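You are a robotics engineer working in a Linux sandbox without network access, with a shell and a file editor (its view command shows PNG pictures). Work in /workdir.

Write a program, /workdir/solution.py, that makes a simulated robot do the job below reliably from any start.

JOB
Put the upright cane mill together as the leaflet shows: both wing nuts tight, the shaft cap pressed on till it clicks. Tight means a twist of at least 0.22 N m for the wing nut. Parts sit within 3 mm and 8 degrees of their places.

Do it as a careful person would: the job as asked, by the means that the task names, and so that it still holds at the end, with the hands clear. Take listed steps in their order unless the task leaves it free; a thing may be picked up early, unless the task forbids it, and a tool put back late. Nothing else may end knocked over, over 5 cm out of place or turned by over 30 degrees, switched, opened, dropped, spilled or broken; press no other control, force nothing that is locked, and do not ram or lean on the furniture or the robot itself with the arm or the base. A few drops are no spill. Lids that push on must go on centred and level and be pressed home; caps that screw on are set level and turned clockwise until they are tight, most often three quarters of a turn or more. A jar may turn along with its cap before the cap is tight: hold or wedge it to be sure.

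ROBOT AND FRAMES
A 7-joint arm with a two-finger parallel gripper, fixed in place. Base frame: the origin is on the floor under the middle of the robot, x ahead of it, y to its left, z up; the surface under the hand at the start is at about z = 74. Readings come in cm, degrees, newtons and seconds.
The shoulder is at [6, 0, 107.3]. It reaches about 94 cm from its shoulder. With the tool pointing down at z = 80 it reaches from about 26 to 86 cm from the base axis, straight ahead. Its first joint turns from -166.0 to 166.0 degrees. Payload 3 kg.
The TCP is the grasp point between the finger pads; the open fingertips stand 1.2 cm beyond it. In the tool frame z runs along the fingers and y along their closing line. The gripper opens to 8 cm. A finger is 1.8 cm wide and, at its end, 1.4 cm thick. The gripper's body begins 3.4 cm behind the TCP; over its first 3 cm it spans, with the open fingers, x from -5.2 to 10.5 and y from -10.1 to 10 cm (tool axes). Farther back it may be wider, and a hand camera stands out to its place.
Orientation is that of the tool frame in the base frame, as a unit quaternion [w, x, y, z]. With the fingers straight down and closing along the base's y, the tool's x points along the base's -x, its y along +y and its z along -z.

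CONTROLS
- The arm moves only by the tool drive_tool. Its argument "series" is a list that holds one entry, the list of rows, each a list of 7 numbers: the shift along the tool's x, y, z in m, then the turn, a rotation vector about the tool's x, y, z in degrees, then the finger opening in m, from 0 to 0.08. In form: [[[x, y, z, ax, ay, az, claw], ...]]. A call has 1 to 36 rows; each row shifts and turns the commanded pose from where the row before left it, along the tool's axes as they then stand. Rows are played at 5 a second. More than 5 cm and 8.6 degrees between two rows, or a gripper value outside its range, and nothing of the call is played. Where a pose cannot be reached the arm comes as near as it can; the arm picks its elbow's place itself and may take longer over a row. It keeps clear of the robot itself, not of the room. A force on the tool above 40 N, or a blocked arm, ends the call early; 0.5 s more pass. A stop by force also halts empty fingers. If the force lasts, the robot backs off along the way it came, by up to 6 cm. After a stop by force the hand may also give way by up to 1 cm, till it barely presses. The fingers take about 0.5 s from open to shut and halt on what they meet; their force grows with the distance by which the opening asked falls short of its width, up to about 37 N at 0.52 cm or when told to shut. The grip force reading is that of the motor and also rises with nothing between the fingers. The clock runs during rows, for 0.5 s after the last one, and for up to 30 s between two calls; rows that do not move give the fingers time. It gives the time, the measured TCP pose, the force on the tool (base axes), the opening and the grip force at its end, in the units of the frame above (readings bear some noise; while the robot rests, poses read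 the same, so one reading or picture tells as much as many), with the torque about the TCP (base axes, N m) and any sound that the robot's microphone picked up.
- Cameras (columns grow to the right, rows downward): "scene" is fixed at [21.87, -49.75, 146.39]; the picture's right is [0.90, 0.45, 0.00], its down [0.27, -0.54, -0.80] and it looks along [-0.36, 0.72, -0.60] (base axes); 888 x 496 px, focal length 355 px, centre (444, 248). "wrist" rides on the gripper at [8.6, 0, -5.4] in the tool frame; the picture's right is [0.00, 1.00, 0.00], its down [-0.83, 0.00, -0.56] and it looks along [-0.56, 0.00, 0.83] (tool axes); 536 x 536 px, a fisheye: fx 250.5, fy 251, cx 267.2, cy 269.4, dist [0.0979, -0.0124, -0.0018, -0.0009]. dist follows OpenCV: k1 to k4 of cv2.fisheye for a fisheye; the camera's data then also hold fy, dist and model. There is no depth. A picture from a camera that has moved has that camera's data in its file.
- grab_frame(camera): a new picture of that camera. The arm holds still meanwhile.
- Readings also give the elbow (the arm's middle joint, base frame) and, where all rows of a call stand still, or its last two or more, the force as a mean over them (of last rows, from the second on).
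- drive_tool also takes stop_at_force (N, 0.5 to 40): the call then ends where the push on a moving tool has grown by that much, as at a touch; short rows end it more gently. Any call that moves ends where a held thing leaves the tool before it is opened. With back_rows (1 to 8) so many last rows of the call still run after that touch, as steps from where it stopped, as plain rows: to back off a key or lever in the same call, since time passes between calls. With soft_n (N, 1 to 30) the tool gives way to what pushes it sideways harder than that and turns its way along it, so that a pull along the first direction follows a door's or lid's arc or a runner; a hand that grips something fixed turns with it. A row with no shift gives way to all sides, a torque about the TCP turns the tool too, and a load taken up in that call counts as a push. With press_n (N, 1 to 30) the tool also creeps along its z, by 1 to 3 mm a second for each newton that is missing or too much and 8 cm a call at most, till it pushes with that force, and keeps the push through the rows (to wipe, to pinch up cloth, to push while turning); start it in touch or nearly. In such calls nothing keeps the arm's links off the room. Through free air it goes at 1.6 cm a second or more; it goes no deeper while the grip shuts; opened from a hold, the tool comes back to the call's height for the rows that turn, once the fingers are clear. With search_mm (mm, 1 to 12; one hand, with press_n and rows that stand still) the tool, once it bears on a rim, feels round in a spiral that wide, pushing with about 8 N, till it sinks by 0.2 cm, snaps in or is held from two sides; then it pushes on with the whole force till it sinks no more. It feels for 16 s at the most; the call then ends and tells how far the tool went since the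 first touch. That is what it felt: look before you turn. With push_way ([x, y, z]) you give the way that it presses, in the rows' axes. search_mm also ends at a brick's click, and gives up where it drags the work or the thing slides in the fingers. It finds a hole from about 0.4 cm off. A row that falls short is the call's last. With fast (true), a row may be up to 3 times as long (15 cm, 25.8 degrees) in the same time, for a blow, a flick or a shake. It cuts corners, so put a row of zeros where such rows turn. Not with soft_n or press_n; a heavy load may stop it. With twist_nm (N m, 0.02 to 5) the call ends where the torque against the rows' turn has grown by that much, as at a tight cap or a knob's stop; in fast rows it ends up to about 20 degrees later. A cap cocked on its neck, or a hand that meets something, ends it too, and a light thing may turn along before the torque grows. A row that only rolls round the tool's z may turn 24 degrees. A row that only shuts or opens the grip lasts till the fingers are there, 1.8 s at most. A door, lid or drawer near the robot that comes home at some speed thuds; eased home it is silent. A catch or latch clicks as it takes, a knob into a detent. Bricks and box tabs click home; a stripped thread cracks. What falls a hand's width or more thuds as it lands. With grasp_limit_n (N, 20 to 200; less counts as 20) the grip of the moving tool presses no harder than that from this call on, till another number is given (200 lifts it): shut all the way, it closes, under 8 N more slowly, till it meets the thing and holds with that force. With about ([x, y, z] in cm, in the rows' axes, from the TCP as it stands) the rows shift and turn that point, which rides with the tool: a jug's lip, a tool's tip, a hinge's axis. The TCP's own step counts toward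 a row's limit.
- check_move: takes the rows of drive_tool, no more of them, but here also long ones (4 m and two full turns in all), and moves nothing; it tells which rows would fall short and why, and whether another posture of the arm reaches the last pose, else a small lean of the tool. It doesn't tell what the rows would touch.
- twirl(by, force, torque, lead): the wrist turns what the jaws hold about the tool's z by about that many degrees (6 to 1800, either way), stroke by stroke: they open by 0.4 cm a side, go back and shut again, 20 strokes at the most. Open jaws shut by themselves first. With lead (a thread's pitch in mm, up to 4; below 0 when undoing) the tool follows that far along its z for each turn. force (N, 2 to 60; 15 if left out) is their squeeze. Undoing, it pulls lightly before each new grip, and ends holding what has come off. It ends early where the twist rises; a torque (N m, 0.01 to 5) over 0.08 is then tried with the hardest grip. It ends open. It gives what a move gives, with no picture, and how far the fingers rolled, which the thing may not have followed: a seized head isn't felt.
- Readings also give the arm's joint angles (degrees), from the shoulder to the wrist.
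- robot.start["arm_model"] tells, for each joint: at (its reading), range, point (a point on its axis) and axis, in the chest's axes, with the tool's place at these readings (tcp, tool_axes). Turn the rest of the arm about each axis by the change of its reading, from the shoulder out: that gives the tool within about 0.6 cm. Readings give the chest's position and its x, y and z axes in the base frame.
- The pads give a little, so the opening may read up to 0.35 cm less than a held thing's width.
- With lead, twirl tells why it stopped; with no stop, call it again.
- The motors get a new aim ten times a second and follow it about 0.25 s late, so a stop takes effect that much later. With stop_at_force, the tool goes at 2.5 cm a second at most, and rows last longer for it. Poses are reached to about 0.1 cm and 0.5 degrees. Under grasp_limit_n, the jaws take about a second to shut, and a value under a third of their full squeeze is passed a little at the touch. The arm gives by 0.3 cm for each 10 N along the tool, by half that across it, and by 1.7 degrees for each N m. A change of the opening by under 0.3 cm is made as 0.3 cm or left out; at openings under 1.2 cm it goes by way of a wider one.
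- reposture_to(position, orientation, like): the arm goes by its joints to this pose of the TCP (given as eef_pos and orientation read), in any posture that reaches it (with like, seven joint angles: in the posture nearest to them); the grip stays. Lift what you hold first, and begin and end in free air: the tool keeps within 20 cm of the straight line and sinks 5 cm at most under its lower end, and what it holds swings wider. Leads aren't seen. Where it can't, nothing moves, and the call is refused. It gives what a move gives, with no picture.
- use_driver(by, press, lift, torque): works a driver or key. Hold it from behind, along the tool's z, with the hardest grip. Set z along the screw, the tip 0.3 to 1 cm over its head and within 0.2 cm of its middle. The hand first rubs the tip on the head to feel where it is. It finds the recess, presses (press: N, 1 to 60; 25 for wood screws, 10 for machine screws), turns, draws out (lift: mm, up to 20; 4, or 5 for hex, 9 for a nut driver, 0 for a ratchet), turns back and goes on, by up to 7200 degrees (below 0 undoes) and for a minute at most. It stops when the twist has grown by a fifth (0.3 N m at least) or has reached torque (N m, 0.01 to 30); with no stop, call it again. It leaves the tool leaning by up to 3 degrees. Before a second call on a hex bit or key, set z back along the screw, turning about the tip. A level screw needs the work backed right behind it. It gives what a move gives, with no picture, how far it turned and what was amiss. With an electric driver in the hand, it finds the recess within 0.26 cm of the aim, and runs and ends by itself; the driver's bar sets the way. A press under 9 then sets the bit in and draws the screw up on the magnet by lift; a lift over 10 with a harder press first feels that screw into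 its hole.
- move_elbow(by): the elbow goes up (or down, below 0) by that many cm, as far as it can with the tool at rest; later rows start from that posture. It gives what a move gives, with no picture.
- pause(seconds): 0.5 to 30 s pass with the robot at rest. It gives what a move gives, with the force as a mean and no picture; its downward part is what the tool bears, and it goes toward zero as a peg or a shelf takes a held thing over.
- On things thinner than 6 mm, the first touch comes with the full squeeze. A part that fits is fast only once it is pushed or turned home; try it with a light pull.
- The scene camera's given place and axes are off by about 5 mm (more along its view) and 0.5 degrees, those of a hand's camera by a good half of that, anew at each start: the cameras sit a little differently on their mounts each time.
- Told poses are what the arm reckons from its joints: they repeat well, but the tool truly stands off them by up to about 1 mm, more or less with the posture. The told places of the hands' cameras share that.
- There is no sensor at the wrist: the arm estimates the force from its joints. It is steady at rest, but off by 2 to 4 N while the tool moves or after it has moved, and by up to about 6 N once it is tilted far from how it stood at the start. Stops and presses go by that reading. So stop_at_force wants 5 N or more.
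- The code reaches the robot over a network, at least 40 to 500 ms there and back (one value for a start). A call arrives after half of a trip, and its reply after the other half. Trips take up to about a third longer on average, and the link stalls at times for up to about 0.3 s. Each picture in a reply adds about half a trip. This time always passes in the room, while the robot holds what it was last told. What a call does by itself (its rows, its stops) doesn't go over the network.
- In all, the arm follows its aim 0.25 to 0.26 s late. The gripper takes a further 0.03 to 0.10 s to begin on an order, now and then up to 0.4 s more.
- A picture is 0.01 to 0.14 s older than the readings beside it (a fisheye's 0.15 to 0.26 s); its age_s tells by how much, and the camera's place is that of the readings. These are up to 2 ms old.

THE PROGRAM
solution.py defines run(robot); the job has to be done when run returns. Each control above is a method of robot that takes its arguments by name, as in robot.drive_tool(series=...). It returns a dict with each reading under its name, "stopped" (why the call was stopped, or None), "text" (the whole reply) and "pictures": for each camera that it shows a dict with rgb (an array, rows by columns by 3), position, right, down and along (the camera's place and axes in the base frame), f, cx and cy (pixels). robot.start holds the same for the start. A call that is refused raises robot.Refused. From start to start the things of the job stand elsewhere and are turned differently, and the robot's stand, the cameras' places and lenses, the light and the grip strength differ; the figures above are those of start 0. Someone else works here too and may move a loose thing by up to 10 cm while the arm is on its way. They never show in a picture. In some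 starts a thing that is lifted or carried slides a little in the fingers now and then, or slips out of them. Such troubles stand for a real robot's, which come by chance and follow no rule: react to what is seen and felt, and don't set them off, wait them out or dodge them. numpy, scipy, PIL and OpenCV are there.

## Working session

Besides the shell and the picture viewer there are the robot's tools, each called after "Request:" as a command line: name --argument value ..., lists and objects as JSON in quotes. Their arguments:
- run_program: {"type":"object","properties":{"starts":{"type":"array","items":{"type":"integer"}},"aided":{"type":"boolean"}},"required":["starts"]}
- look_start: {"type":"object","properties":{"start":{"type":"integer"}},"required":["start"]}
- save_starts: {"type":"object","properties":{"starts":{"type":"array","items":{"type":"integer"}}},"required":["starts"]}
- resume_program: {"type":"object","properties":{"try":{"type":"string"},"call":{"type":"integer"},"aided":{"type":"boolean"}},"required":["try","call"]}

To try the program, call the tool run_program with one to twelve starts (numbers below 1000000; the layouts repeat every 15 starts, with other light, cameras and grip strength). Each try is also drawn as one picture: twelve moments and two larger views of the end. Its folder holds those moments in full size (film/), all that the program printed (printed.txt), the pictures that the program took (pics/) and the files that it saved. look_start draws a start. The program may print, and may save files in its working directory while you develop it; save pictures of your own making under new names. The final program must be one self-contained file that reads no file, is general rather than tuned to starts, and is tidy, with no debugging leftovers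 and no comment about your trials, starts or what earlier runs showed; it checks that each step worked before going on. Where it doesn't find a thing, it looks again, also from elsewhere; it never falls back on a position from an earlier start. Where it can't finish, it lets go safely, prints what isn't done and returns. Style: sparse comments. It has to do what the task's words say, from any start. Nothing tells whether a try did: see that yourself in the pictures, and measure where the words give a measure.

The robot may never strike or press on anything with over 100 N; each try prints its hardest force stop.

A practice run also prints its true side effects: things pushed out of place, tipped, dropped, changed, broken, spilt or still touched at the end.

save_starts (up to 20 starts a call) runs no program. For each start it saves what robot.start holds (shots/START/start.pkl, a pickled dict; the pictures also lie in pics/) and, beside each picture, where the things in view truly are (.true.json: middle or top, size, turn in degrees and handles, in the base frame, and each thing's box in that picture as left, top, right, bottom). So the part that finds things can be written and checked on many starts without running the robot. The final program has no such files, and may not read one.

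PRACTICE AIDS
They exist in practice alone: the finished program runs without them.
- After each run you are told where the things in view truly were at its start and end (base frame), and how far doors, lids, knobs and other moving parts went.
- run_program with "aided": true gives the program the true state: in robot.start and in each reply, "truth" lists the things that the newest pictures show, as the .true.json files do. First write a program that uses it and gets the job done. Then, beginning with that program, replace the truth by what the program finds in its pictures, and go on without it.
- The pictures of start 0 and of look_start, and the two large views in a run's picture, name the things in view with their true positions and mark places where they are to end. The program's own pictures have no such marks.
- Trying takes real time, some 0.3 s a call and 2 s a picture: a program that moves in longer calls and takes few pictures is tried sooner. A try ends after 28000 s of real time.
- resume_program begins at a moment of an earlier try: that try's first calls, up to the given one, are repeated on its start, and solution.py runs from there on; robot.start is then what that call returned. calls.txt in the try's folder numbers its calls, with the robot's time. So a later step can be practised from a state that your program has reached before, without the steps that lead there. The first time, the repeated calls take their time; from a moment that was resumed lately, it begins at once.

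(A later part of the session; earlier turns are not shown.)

```bash
cd /workdir && cat src/c_vision.py src/d_find.py
```

```text
# ---------------------------------------------------------------- pictures and model fitting

def camera_pose(picture):
    T = shift(picture['position'])
    axes = np.array([picture['right'], picture['down'], picture['along']], float).T
    T[:3, :3] = Rotation.from_matrix(axes).as_matrix()
    return T


class View:
    """One picture. A wrist picture follows rig.mount, the calibrated place of the camera on the tool."""

    def __init__(self, picture, rig=None, opening=8.0):
        self.picture, self.rgb = picture, np.ascontiguousarray(picture['rgb'])
        self.focal = self.fx, self.fy = float(picture['f']), float(picture.get('fy', picture['f']))
        self.centre = self.cx, self.cy = float(picture['cx']), float(picture['cy'])
        self.dist = [float(k) for k in picture['dist']] if picture.get('model') == 'fisheye' else None
        self.told, self.rig, self.opening = camera_pose(picture), rig, opening
        lab = cv2.cvtColor(self.rgb.astype(np.float32) / 255, cv2.COLOR_RGB2Lab)
        lab[..., 0] = 20 * np.sqrt(lab[..., 0] + 4)
        self.lab, self.colours = cv2.GaussianBlur(lab, (0, 0), 0.6), None

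    @property
    def tool(self):
        return self.told @ inv(self.rig.told_mount)

    @property
    def pose(self):
        return self.told if self.rig is None else self.tool @ self.rig.mount

    @property
    def eye(self):
        return self.pose[:3, 3]

    def _stretch(self, angle):
        k, square = self.dist, angle * angle
        return 1 + square * (k[0] + square * (k[1] + square * (k[2] + square * k[3])))

    def project(self, points):
        pose, points = self.pose, np.asarray(points)
        x, y, z = np.tensordot(pose[:3, :3].T.astype(points.dtype), points - pose[:3, 3].astype(points.dtype), (1, -1))
        if self.dist is None:
            scale = 1 / np.maximum(z, 1e-3)
        else:
            r = np.sqrt(x * x + y * y) + 1e-9
            angle = np.minimum(np.arctan2(r, z), 1.5)
            scale = angle * self._stretch(angle) / r
        return np.stack([self.cx + self.fx * scale * x, self.cy + self.fy * scale * y], -1)

    def rays(self, pixels):
        xy = (np.asarray(pixels, float) - self.centre) / self.focal
        r = np.linalg.norm(xy, axis=-1, keepdims=True) + 1e-9
        angle = np.arctan(r)
        if self.dist is not None:
            for _ in range(8):
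                angle = r / self._stretch(angle)
        return np.concatenate([xy / r * np.sin(angle), np.cos(angle)], -1) @ self.pose[:3, :3].T

    def on_level(self, pixels, z):
        rays = self.rays(pixels)
        return self.eye + rays * (z - self.eye[2]) / np.minimum(rays[..., 2:], -1e-3)

    def inside(self, pixels, margin=4):
        height, width = self.rgb.shape[:2]
        ok = ((pixels >= margin) & (pixels < np.array([width, height]) - 1 - margin)).all(-1)
        if self.dist is not None:
            ok &= np.linalg.norm((pixels - self.centre) / self.focal, axis=-1) < 1.17
        return ok

    def hand(self):
        if self.rig is None:
            return []
        return [(PALM, self.tool)] + [(FINGER, T) for T in finger_poses(self.tool, self.opening)]

    def sees(self, points, blockers=(), past_hand=False):
        seen = self.inside(self.project(points))
        for shape, T in [*([] if past_hand else self.hand()), *blockers]:
            back = inv(T)
            seen[seen] = ~shape.hides(apply(back, points[seen]), apply(back, self.eye))
        return seen

    def grain(self):
        """The way that the colour changes, as a vector at twice its angle; its length is under 127."""
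        dy, dx = np.gradient(self.lab, axis=(0, 1))
        parts = np.dstack([(dx * dx - dy * dy).sum(2), 2 * (dx * dy).sum(2), (dx * dx + dy * dy).sum(2)])
        return np.round(127 * parts[..., :2] / (parts[..., 2:] + 6)).astype(np.int8)

    def sample(self, pixels, image=None):
        flat = pixels.reshape(len(pixels), -1, 2).astype(np.float32)
        out = cv2.remap(self.lab if image is None else image, flat, None, cv2.INTER_LINEAR,
                        borderMode=cv2.BORDER_REPLICATE)
        return out.reshape(pixels.shape[:-1] + out.shape[2:])


def visible_edges(shape, T, view, blockers=(), only=None):
    points, tangents, tags = shape.contour(apply(inv(T), view.eye))
    points, tangents = apply(T, points), tangents @ T[:3, :3].T
    keep = view.sees(points, blockers, shape is PAD_MARKS) & (np.abs((unit(points - view.eye) * tangents).sum(1)) < 0.97)
    if only:
        keep &= np.array([tag.startswith(only) for tag in tags], bool)
    return points[keep], tangents[keep], tags[keep]


def match_edges(view, points, tangents, reach):
    """For each edge point: its miss in pixels, the miss's gradient in space, and a weight."""
    pixels = view.project(points)
    jacobian = np.stack([(view.project(points + 0.01 * e) - pixels) / 0.01 for e in np.eye(3)], -1)
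    along = unit((jacobian @ tangents[..., None])[..., 0])
    across = along[:, ::-1] * [1, -1]
    steps = np.arange(-reach - 1, reach + 1.01, 0.5)
    line = pixels[:, None] + steps[:, None] * across[:, None]
    colour = np.mean([view.sample(line + k * along[:, None]) for k in (-1, 0, 1)], 0)
    slope = np.linalg.norm(colour[:, 2:] - colour[:, :-2], axis=-1)
    inner, steps = slope[:, 1:-1], steps[2:-2]
    peaks = np.where((inner >= slope[:, :-2]) & (inner > slope[:, 2:]), inner, 0)
    best = (np.sqrt(peaks) * np.exp(-(steps / reach) ** 2)).argmax(1)
    rows = np.arange(len(points))
    left, top, right = (slope[rows, best + k] for k in range(3))
    miss = steps[best] + 0.25 * np.clip((left - right) / np.minimum(left - 2 * top + right, -1e-6), -1, 1)
    strength = peaks[rows, best]
    return miss, (across[:, None] @ jacobian)[:, 0], strength ** 2 / (strength ** 2 + 25)


def edge_share(shape, T, views, blockers=(), only=None):
    """The share of the visible edges that the pictures show; near pictures count for more."""
    found, total = 0.0, 1e-9
    for view in views:
        points, tangents, _ = visible_edges(shape, T, view, blockers, only)
        if len(points):
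            miss, _, weight = match_edges(view, points, tangents, 2)
            nearness = min(1.5, 25 / np.linalg.norm(view.eye - points.mean(0)))
            found, total = found + nearness * weight @ np.exp(-miss ** 2), total + nearness * len(points)
    return found / total


FLAT = (1, 1, 0, 0, 0, 1)
FREE = (1, 1, 1, 1, 1, 1)


def fit(shape, T, views, freedom=FLAT, reaches=(5, 3, 2, 1.5), blockers=(), only=None, axes=None, pivot=(0, 0, 0)):
    """Moves a pose onto the edges in the pictures and tells what share of them it explains.

    freedom scales the expected shifts (0.5 cm) and turns (10 degrees) along the given axes.
    """
    axes = np.eye(3) if axes is None else axes[:3, :3]
    scale = np.array(freedom) * np.repeat([0.5, np.radians(10)], 3)
    total, share = np.zeros(6), 0.0
    for reach in reaches:
        terms = []
        for view in views:
            points, tangents, _ = visible_edges(shape, T, view, blockers, only)
            if len(points):
                terms.append((points, *match_edges(view, points, tangents, reach)))
        if sum(len(term[0]) for term in terms) < 10:
            return T, 0.0
        points, miss, gradient, weight = (np.concatenate(column) for column in zip(*terms))
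        centre = apply(T, pivot)
        A = np.hstack([gradient @ axes, np.cross(points - centre, gradient) @ axes]) * scale
        step = np.zeros(6)
        for _ in range(6):
            w = weight / (1 + ((miss - A @ step) / (0.3 * reach)) ** 2)
            step = np.linalg.solve((A.T * w) @ A + 4 * np.eye(6), (A.T * w) @ miss - 4 * total)
        total += step
        share = float(np.mean(weight * np.exp(-(miss - A @ step) ** 2)))
        step *= scale
        T = shift(axes @ step[:3]) @ spin(axes @ np.degrees(step[3:]), centre) @ T
    return T, share


def align(shape, T, views, spread, blockers=(), axes=None, pivot=(0, 0, 0), only=None):
    """Searches round a pose for the one whose edges run most like those in the pictures.

    spread holds the shifts (cm) and turns (degrees) to try along the given axes.
    """
    axes, random, count = np.eye(3) if axes is None else axes[:3, :3], np.random.default_rng(0), 300
    centre, tries, score = apply(T, pivot), np.zeros((count, 6)), np.zeros(count)
    poses, spread = np.tile(T, (count, 1, 1)), np.array(spread, float)
    for blur, shrink in ((4, 1), (4, 0.6), (3, 0.4), (2, 0.3), (2, 0.2), (1, 0.12), (1, 0.06)):
        best, order = poses[score.argmax()], np.argsort(-score)
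        tries = np.repeat(tries[order[:count // 15]], 15, 0)
        tries += random.normal(0, shrink, (count, 6)) * spread * (np.arange(count) % 15 > 0)[:, None]
        poses = np.tile(np.eye(4), (count, 1, 1))
        poses[:, :3, :3] = Rotation.from_rotvec(tries[:, 3:] @ axes.T, degrees=True).as_matrix()
        poses[:, :3, 3] = centre + tries[:, :3] @ axes.T - poses[:, :3, :3] @ centre
        poses, score, total = poses @ T, np.zeros(count), 1e-9
        for view in views:
            points, tangents, _ = visible_edges(shape, best, view, blockers, only)
            if len(points):
                stride = len(points) // 150 + 1
                ends = apply(inv(best), np.vstack([points[::stride], (points + 0.02 * tangents)[::stride]]))
                a, b = np.split(view.project(apply_all(poses, ends)), 2, 1)
                x, y = np.moveaxis(unit(b - a), -1, 0)
                grain = view.sample(a, cv2.GaussianBlur(view.grain / np.float32(127), (0, 0), blur))
                score += stride * (grain[..., 0] * (y * y - x * x) - 2 * grain[..., 1] * x * y).sum(1)
                total += len(points)
        score = score / total - 0.004 * ((tries / np.maximum(spread, 1e-9)) ** 2).sum(1)
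    return poses[score.argmax()]


def find_pads(rig, views):
    """Shifts the camera's mount so that the finger pads lie where the mean of the pictures shows them."""
    mean = View({**views[0].picture, 'rgb': np.mean([view.rgb for view in views], 0).astype(np.uint8)}, rig)
    tries = [fit(PAD_MARKS, mean.tool @ shift(offset), [mean], (1, 1, 1, 0, 0, 0), (3, 2, 1.5))
             for offset in cuboid(*[(-0.5, -0.25, 0, 0.25, 0.5)] * 3)]
    pads = max(tries, key=lambda found: found[1] - 0.1 * gap(found[0], mean.tool))[0]
    rig.mount = inv(pads) @ mean.tool @ rig.mount


def calibrate(rig, views, things, fingers=True, reaches=(8, 6, 4, 3, 2, 2, 1.5, 1.5)):
    """Fits the wrist camera's mount together with the poses of [shape, pose] things that stand level."""
    size = 6 + 4 * len(things)
    prior = np.diag([1 / 0.3 ** 2] * 3 + [1 / np.radians(0.4) ** 2] * 3 + [1, 1, 1e5, 10] * len(things))
    total = np.zeros(size)
    for reach in reaches:
        blocks = []
        for view in views:
            tool = view.tool
            targets = [(k, shape, T) for k, (shape, T) in enumerate(things)]
            targets += [(None, PAD_MARKS, tool)] * (fingers and view.opening > 7.9)
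            for k, shape, T in targets:
                others = [thing for i, thing in enumerate(things) if i != k]
                points, tangents, _ = visible_edges(shape, T, view, others)
                if not len(points):
                    continue
                miss, gradient, weight = match_edges(view, points, tangents, reach)
                A = np.zeros((len(points), size))
                A[:, :3] = -gradient @ tool[:3, :3]
                A[:, 3:6] = -np.cross(points - view.eye, gradient) @ tool[:3, :3]
                if k is not None:
                    A[:, 6 + 4 * k:9 + 4 * k] = gradient
                    A[:, 9 + 4 * k] = np.cross(points - T[:3, 3], gradient)[:, 2]
                blocks.append((A, miss, weight))
        A, miss, weight = (np.concatenate(column) for column in zip(*blocks))
        step = np.zeros(size)
        for _ in range(6):
            w = weight / (1 + ((miss - A @ step) / (0.3 * reach)) ** 2)
            step = np.linalg.solve((A.T * w) @ A + prior, (A.T * w) @ miss - prior @ total)
        total += step
        rig.mount = shift(step[:3]) @ spin(np.degrees(step[3:6]), rig.mount[:3, 3]) @ rig.mount
        for thing, move in zip(things, step[6:].reshape(-1, 4)):
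            thing[1] = shift(move[:3]) @ thing[1] @ rz(np.degrees(move[3]))
    return float(np.mean(weight * np.exp(-(miss - A @ step) ** 2)))



# ---------------------------------------------------------------- finding the things

def rests(*tilts):
    return tuple((rest if isinstance(rest, tuple) else (rest, 0),) for rest in tilts)


# A rest is a tilt about x and a roll about y. Rests come in groups that are tried together, the usual one first.
Look = collections.namedtuple('Look', 'colours core size rests period')
ROLLER_RESTS = rests(0, 90) + tuple(tuple((tilt, 0) for tilt in range(low, low + 20, 4)) for low in (6, 26, 46, 66))
LOOKS = {'frame': Look(('green', 'print'), (0, 0, 3), 6.0, rests(0), 360),
         'leaflet': Look(('print', 'steel', 'green', 'black', 'bronze', 'red'), (0, 4, 5), 10.0, rests(0), 360),
         'rack': Look(('bronze', 'black', 'print'), (0, 0, 2.6), 6.0, rests(0), 360),
         'crank': Look(('red', 'bronze'), (6.5, 0, 2.9), 3.5, rests(0, (0, 9.9), 90, -90), 360),
         'plate': Look(('green',), (0, 0, 0.7), 6.0, rests(0), 180),
         'gear': Look(('black', 'steel'), (0, 0, 1.1), 1.5, rests(0, 180, 90), 180),
         'bush': Look(('bronze', 'black', 'red'), (0, 0, 1.4), 0.9, rests(0, 180, 90, 70), 0),
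         'cap': Look(('black', 'steel'), (0, 0, 1.0), 0.7, rests(0, 180, 90), 0),
         'long': Look(('steel', 'black'), (0, 0, 5), 1.6, ROLLER_RESTS, 60),
         'short': Look(('steel', 'black'), (0, 0, 5), 1.6, ROLLER_RESTS, 60),
         'nut': Look(('steel',), (0, 0, 1.2), 0.9, rests(117, 0, (97.6, 13.1), (97.6, -13.1)), 180)}
ROLLERS, FIXTURES = ('long', 'short'), ('frame', 'leaflet', 'rack')
BITS = {'green': 1, 'bronze': 2, 'red': 4, 'black': 8, 'steel': 16, 'table': 32, 'print': 64, 'any': 128}
CELL = 0.4


class Thing:
    def __init__(self, kind, pose, score=0.0, share=0.0):
        self.kind, self.pose, self.score, self.share = kind, pose, score, share
        self.first_pose, self.seated, self.tight, self.failures, self.drags = pose, False, False, [], 0

    @property
    def shape(self):
        return SHAPES[self.kind]

    @property
    def core(self):
        return apply(self.pose, LOOKS[self.kind].core)

    @property
    def level(self):
        """Whether it rests squarely on one of its sides."""
        usual = (117, 97.4, 0) if self.kind == 'nut' else (0,) if self.kind in ROLLERS else (0, 180)
        return any(abs(tilt_of(self.pose) - tilt) < 0.5 for tilt in usual)

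    @property
    def lying(self):
        return self.kind != 'nut' and tilt_of(self.pose) > 40

    @property
    def fallen(self):
        """Whether it has to be set upright before it can go in."""
        return self.lying and self.kind not in ROLLERS + ('plate',)
< truncated lines 300-387 >
...(x, y, 0) for x in range(-24, 25, 4) for y in (-4, -2, 2, 5, 9, 14)])
        points, on = np.maximum(apply(rx(62), card), [-99, -99, 0]), (np.abs(card[:, 0]) < 21) & (card[:, 1] > 0)
        return points[on], points[~on]
    if kind in ('frame', 'rack', 'plate'):
        level = np.mgrid[-15:15.1:1.5, -12:12.1:1.5, 0:1].reshape(3, -1).T + UP * 0.8 * LOOKS[kind].core[2]
        distance = shape.distance(level)
        return level[(distance < 0) & (shape.distance(level * [1.3, 1.3, 1]) > -0.1)], level[(distance > 0.6) & (distance < 2.6)]
    if kind in ('long', 'short'):
        axis = np.arange(0.5, 17, 0.6)[:, None] * UP
        drum = np.vstack([ring(2.0, 8, z) for z in (2.4, 5, 7.5)])
        return np.vstack([drum, axis[shape.distance(axis) < 0]]), axis[shape.distance(axis) > 0.5]
    if kind == 'crank':
        inside = inside[(inside[:, 2] < 3.4) & (inside[:, 0] < 13)]
    inside = inside[np.random.default_rng(0).permutation(len(inside))[:60]]
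    return inside + 0.12 * unit(LOOKS[kind].core - inside), beside


def best_views(views, point, blockers=(), count=4):
    """The nearest pictures that show a point."""
    ranked = sorted(views, key=lambda view: np.linalg.norm(view.eye - point)
                    + 100 * (not view.sees(point[None])[0]) + 15 * (not view.sees(point[None], blockers)[0]))
    return ranked[:count]


def longness(T, views, blockers):
    """Over 0 where a roller's shaft goes on past the tip of a short one."""
    return (edge_share(SHAPES['long'], T, views, blockers, ('tip wall', 'tipend', 'drive side'))
            - edge_share(SHAPES['short'], T, views, blockers, ('tipend',)))


def refit(thing, views, blockers, doubt=0.25):
    """Fits a thing anew to close pictures, its turn too; doubt is how far off it may be. Gives the edges' share."""
    kind, shape, T, core = thing.kind, thing.shape, thing.pose, LOOKS[thing.kind].core
    turning = 0 if thing.level and not LOOKS[kind].period else 12 if LOOKS[kind].size < 2 else 1.5
    lean = 0 if thing.level else 1
    T = align(shape, T, views, (doubt, doubt, 0.1 * lean, 10 * doubt * lean, 10 * doubt * lean, turning), blockers, pivot=core)
    freedom = (1, 1, 0.2 * lean, 0.3 * lean, 0.3 * lean, turning / 12)
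    T, share = fit(shape, T, views, freedom, (3, 2, 1.5), blockers, pivot=core)
    if kind == 'gear' or kind in ROLLERS:
        turns = np.arange(7) * 360 / TEETH if kind == 'gear' else np.arange(-30, 30, 5)
        T = T @ rz(max(turns, key=lambda turn: edge_share(shape, T @ rz(turn), views, blockers, ('hex', 'drive'))))
    thing.pose = T
    return share


class Scan:
    """What a set of pictures says about the colours in space, given the things already known."""

    def __init__(self, views, cells, allowed):
        """cells is a grid of points on the table; things are looked for over the allowed ones."""
        self.views, self.cells, self.allowed, self.trust = views, cells, allowed, {}
        for view in views:
            pixels = np.mgrid[1.5:view.rgb.shape[0]:4, 1.5:view.rgb.shape[1]:4][::-1].transpose(1, 2, 0)
            seen = view.sees((view.eye + 60 * view.rays(pixels)).reshape(-1, 3)).reshape(pixels.shape[:2])
            nearness = np.clip(38 / np.linalg.norm(view.on_level(pixels, TABLE) - view.eye, axis=-1), 0.6, 1.7) ** 2
            self.trust[view] = (grown(seen, -2) * nearness).astype(np.float32)
        self.known, self.marks = [], {view: np.zeros(view.rgb.shape[:2], np.uint8) for view in views}
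        self.colour, self.layers = None, {}

    def add(self, kind, T):
        """Marks the pixels that a thing explains: those of its own colours, and its blurred outline."""
        bits = sum(BITS[colour] for colour in LOOKS[kind].colours)
        self.known, self.marks, self.layers = self.known + [(SHAPES[kind], T)], dict(self.marks), {}
        for view in self.views:
            mask = silhouette(view, SHAPES[kind], T)
            outer, inner = grown(mask, 3), grown(mask, -2)
            self.marks[view] = self.marks[view] | outer * np.uint8(bits + BITS['any']) | (outer & ~inner) * np.uint8(BITS['steel'])

    def layer(self, view, colour):
        """The colour and its weight in one picture."""
        if colour != self.colour:
            self.colour, self.layers = colour, {}
        if view not in self.layers:
            shown, marks = colours(view)[colour] / np.float32(255), self.marks[view]
            weight = cv2.resize(self.trust[view], marks.shape[::-1]) * (marks & BITS[colour] == 0)
            weight *= np.where(marks > 0, np.maximum(shown, 0.1), 1)
            self.layers[view] = (1e4 * np.dstack([shown * weight, weight])).astype(np.uint16)
        return self.layers[view]

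    def evidence(self, colour, points, views):
        """From 1 where all pictures show the colour to 0 where none does."""
        total = sum(view.sample(view.project(points), self.layer(view, colour)) / np.float32(1e4) for view in views)
        return (total[..., 0] + 0.09) / (total[..., 1] + 0.3)

    def level(self, colour, height):
        return self.evidence(colour, (self.cells + UP * height).astype(np.float32), self.views)

    def table_outline(self):
        top = ndimage.binary_opening((self.level('table', 0) > 0.65) & self.allowed, iterations=3)
        labels, _ = ndimage.label(top)
        sizes = np.bincount(labels[top], minlength=2)
        return self.cells[sizes[labels] > 0.15 * sizes.max()]

    def spot(self, kind, floor, allowed):
        """Where most of the thing's colour is left unexplained."""
        look = LOOKS[kind]
        heights = {round(apply(resting(kind, *rest), look.core)[2] / 1.3) * 1.3 for group in look.rests for rest in group}
        seen = allowed * np.max([ndimage.gaussian_filter(
            ramp(self.level(look.colours[0], floor + height), 0.35, 1) * self.allowed,
            look.size / CELL) for height in heights], 0)
        return self.cells.reshape(-1, 3)[seen.argmax()] + UP * floor if seen.max() > 0.02 else None

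    def match(self, kind, poses, views):
        inside, beside = probes(kind)
        points = apply_all(poses, np.vstack([inside, beside]))
        if LOOKS[kind].size < 1.55:
            around = ring(np.hypot(*inside[:, :2].T).max() + 1.2, 16)
            points = np.hstack([points, (poses @ [*LOOKS[kind].core, 1])[:, None, :3] + around])
        seen = self.evidence(LOOKS[kind].colours[0], points, views)
        return (seen[:, :len(inside)].sum(1) - seen[:, len(inside):].sum(1)) / len(inside)

    def guess(self, kind, spot, group, yaws, views):
        """The pose near a spot that covers most of the thing's colour."""
        look, random, count = LOOKS[kind], np.random.default_rng(0), 240
        ways = np.array([resting(kind, *rest) for rest in group])
        spread = np.array([0.6 * look.size, 0.6 * look.size, 25, len(ways) / 3])
        tries = np.c_[random.normal(0, spread[0], (count, 2)), random.uniform(*yaws, count), random.uniform(0, len(ways), count)]
        for shrink in (0.6, 0.35, 0.2, 0.1, 0):
            poses = np.tile(np.eye(4), (count, 1, 1))
            poses[:, :3, :3] = Rotation.from_rotvec(tries[:, 2:3] * UP, degrees=True).as_matrix()
            poses[:, :3, 3] = spot + np.c_[tries[:, :2], np.zeros(count)]
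            poses = poses @ ways[np.clip(tries[:, 3].astype(int), 0, len(ways) - 1)]
            order = np.argsort(-self.match(kind, poses, views))
            tries = np.repeat(tries[order[:count // 20]], 20, 0) + random.normal(0, 1, (count, 4)) * spread * shrink
        return poses[order[0]]

    def overlap(self, kind, T):
        """How deep a thing would reach into the known ones or the table; below 0 it would float."""
        points = apply(T, SHAPES[kind].points[::2])
        return max([TABLE - points[:, 2].min()] + [-shape.distance(apply(inv(at), points)).min() for shape, at in self.known
                                                   if shape is not SHAPES['leaflet'] and gap(at, T) < 32])

    def overhang(self, points):
        """The share of the points that lie beside the table; its far side is not known."""
        steps = np.array([self.cells[1, 0], self.cells[0, 1]]) - self.cells[0, 0]
        index = steps @ (points - self.cells[0, 0]).T / CELL ** 2
        return 1 - ndimage.map_coordinates(1.0 * np.maximum.accumulate(self.allowed), index, order=0, mode='nearest').mean()

    def judge(self, kind, T, share, views):
        """A thing at that pose, scored by its colour, its edges and how well it would rest and show there."""
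        score = self.match(kind, T[None], views)[0] + share
        if kind in ROLLERS:
            score += longness(T, views, self.known) * (0.4 if kind == 'long' else -0.4)
        if kind == 'leaflet':
            score -= self.overhang(apply(T, SHAPES[kind].corners))
        if kind not in FIXTURES:
            shown = sorted(view.sees(apply(T, probes(kind)[0]), self.known).mean() for view in views)[-2:]
            score -= ramp(abs(self.overlap(kind, T)), 0.4, 0.9) + 0.6 * ramp(np.mean(shown), 0.45, 0.1)
        return Thing(kind, T, score, share)

    def fitted(self, kind, T, views, lean):
        look = LOOKS[kind]
        return self.judge(kind, *fit(SHAPES[kind], T, views, (1, 1, 0.3 * lean, 0.3 * lean, 0.3 * lean, 0.5),
                                     (5, 3, 2) if look.size < 3 else (8, 5, 3, 2), self.known, pivot=look.core), views)

    def variant(self, roller, floor, views):
        """A roller's colour shows poorly how it lies or leans, so its edges are asked too."""
        flat = abs(tilt_of(roller.pose) - 90) < 0.5
        spread = (2, 2, 0, 0, 0, 12) if flat else (0.6, 0.6, 0.3, 10, 10, 4)
        T = align(roller.shape, roller.pose, views, spread, self.known, pivot=(0, 0, 7))
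        if tilt_of(T) < 4:
            upright = shift(*apply(T, LOOKS[roller.kind].core)[:2], floor) @ rz(yaw_of(T)) @ resting(roller.kind, 0)
            return self.fitted(roller.kind, upright, views, 0)
        return self.fitted(roller.kind, T, views, float(not flat))

    def explain(self, kind, spot):
        """The best way for this kind of thing to rest on a level floor at the spot."""
        look, found = LOOKS[kind], []
        views = best_views(self.views, spot + UP * 2, self.known, 5 if look.size < 3 else 7)
        for group in look.rests:
            for yaws in ((0, 90), (90, 180), (180, 270), (270, 360)) if look.size > 3 else ((0, 180), (180, 360)):
                T, lean = self.guess(kind, spot, group, yaws, views), float(len(group) > 1)
                found.append(self.fitted(kind, T, views, lean))
                found[-1].score += 0.08 * (group == look.rests[0])
                if kind in ROLLERS:
                    found.append(self.variant(found[-1], spot[2], views))
            if best_of(found).score > 1.45:
                break
        return best_of(found)

    def aloft(self, kind, heights):
        """The point in space that shows most of the thing's colour unexplained, or None."""
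        look = LOOKS[kind]
        seen = np.array([ramp(self.level(look.colours[0], height), 0.35, 1) * self.allowed for height in heights])
        seen = ndimage.gaussian_filter(seen, np.array([1 / (heights[1] - heights[0]), 1 / CELL, 1 / CELL]) * min(look.size, 2))
        k, i, j = np.unravel_index(seen.argmax(), seen.shape)
        return self.cells[i, j] + UP * heights[k] if seen.max() > 0.05 else None

    def anyhow(self, kind, point):
        """The best way for this kind of thing to hang or lean near a point in space."""
        look, shape, random = LOOKS[kind], SHAPES[kind], np.random.default_rng(0)
        views, turns = best_views(self.views, point, self.known, 3), Rotation.random(160, random_state=0)
        places, found = np.tile(point, (len(turns), 1)), []
        for shrink in (1, 0.7, 0.4, 0.2):
            tried = np.repeat(places, 12, 0) + random.normal(0, 0.4 * look.size * shrink, (12 * len(turns), 3))
            turned = Rotation.from_rotvec(random.normal(0, 0.3 * shrink * (look.size > 1.55), tried.shape)) * turns[np.arange(len(tried)) // 12]
            poses = np.tile(np.eye(4), (len(tried), 1, 1))
            poses[:, :3, :3], poses[:, :3, 3] = turned.as_matrix(), tried - turned.apply(look.core)
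            scores = self.match(kind, poses, views)
            best = scores.reshape(-1, 12).argmax(1) + np.arange(0, len(tried), 12)
            places, turns = tried[best], turned[best]
        for T in poses[best[np.argsort(-scores[best])[:100 if look.size < 1.55 else 20]]]:
            found.append(fit(shape, T, views, (1, 1, 1, 1.5, 1.5, 1.5), (7, 5, 3), self.known, pivot=look.core))
        found = sorted(found, key=lambda pair: -pair[1] - 0.5 * self.match(kind, pair[0][None], views)[0])[:6]
        return best_of(self.polish(kind, T) for T, _ in found)

    def polish(self, kind, T):
        look, views = LOOKS[kind], best_views(self.views, apply(T, LOOKS[kind].core), self.known)
        T = align(SHAPES[kind], T, views, (0.2, 0.2, 0.2, *[8 / max(look.size, 1)] * 3), self.known, pivot=look.core)
        return self.judge(kind, *fit(SHAPES[kind], T, views, FREE, (3, 2, 2), self.known, pivot=look.core), views)

    def on_axis(self, kind, place, rise):
        """The best way for this kind of thing to stand in a place or up to that far over it."""
        look, found = LOOKS[kind], []
        views = best_views(self.views, apply(place, look.core), self.known)
        for height, turn in itertools.product(np.arange(0, rise + 0.5, 0.8), range(0, 180, 20) if kind == 'nut' else (0, 12)):
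            T, share = fit(SHAPES[kind], raised(place, height) @ rz(turn), views, (0.2, 0.2, 0.5, 0, 0, 0.7), blockers=self.known)
            found.append(Thing(kind, T, self.match(kind, T[None], views)[0] + share + 0.08 * (height == 0), share))
        return best_of(found)

    def search(self, kinds, floor=0.0):
        """The likeliest things of one kind, or rollers of both; some may be missing."""
        before, allowed, found = (self.known, self.marks), self.allowed.copy(), []
        for _ in range(len(kinds) + 4):
            spot = self.spot(kinds[0], floor, allowed)
            if spot is None or sum(best_of(ways.values()).score > 1.35 for ways in found) == len(kinds):
                break
            ways = {kind: self.explain(kind, spot) for kind in set(kinds)}
            best = best_of(ways.values())
            allowed &= np.linalg.norm((self.cells - spot)[..., :2], axis=-1) > LOOKS[best.kind].size + 1
            if best.score > 0.8:
                found.append(ways)
                self.add(best.kind, best.pose)
        (self.known, self.marks), self.layers = before, {}
        found = sorted(found, key=lambda ways: -best_of(ways.values()).score)[:len(kinds)]
        things = max(([ways[kind] for ways, kind in zip(found, order)] for order in set(itertools.permutations(kinds))),
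                     key=lambda things: sum(thing.score for thing in things))
        for thing in things:
            self.add(thing.kind, thing.pose)
        return things
```

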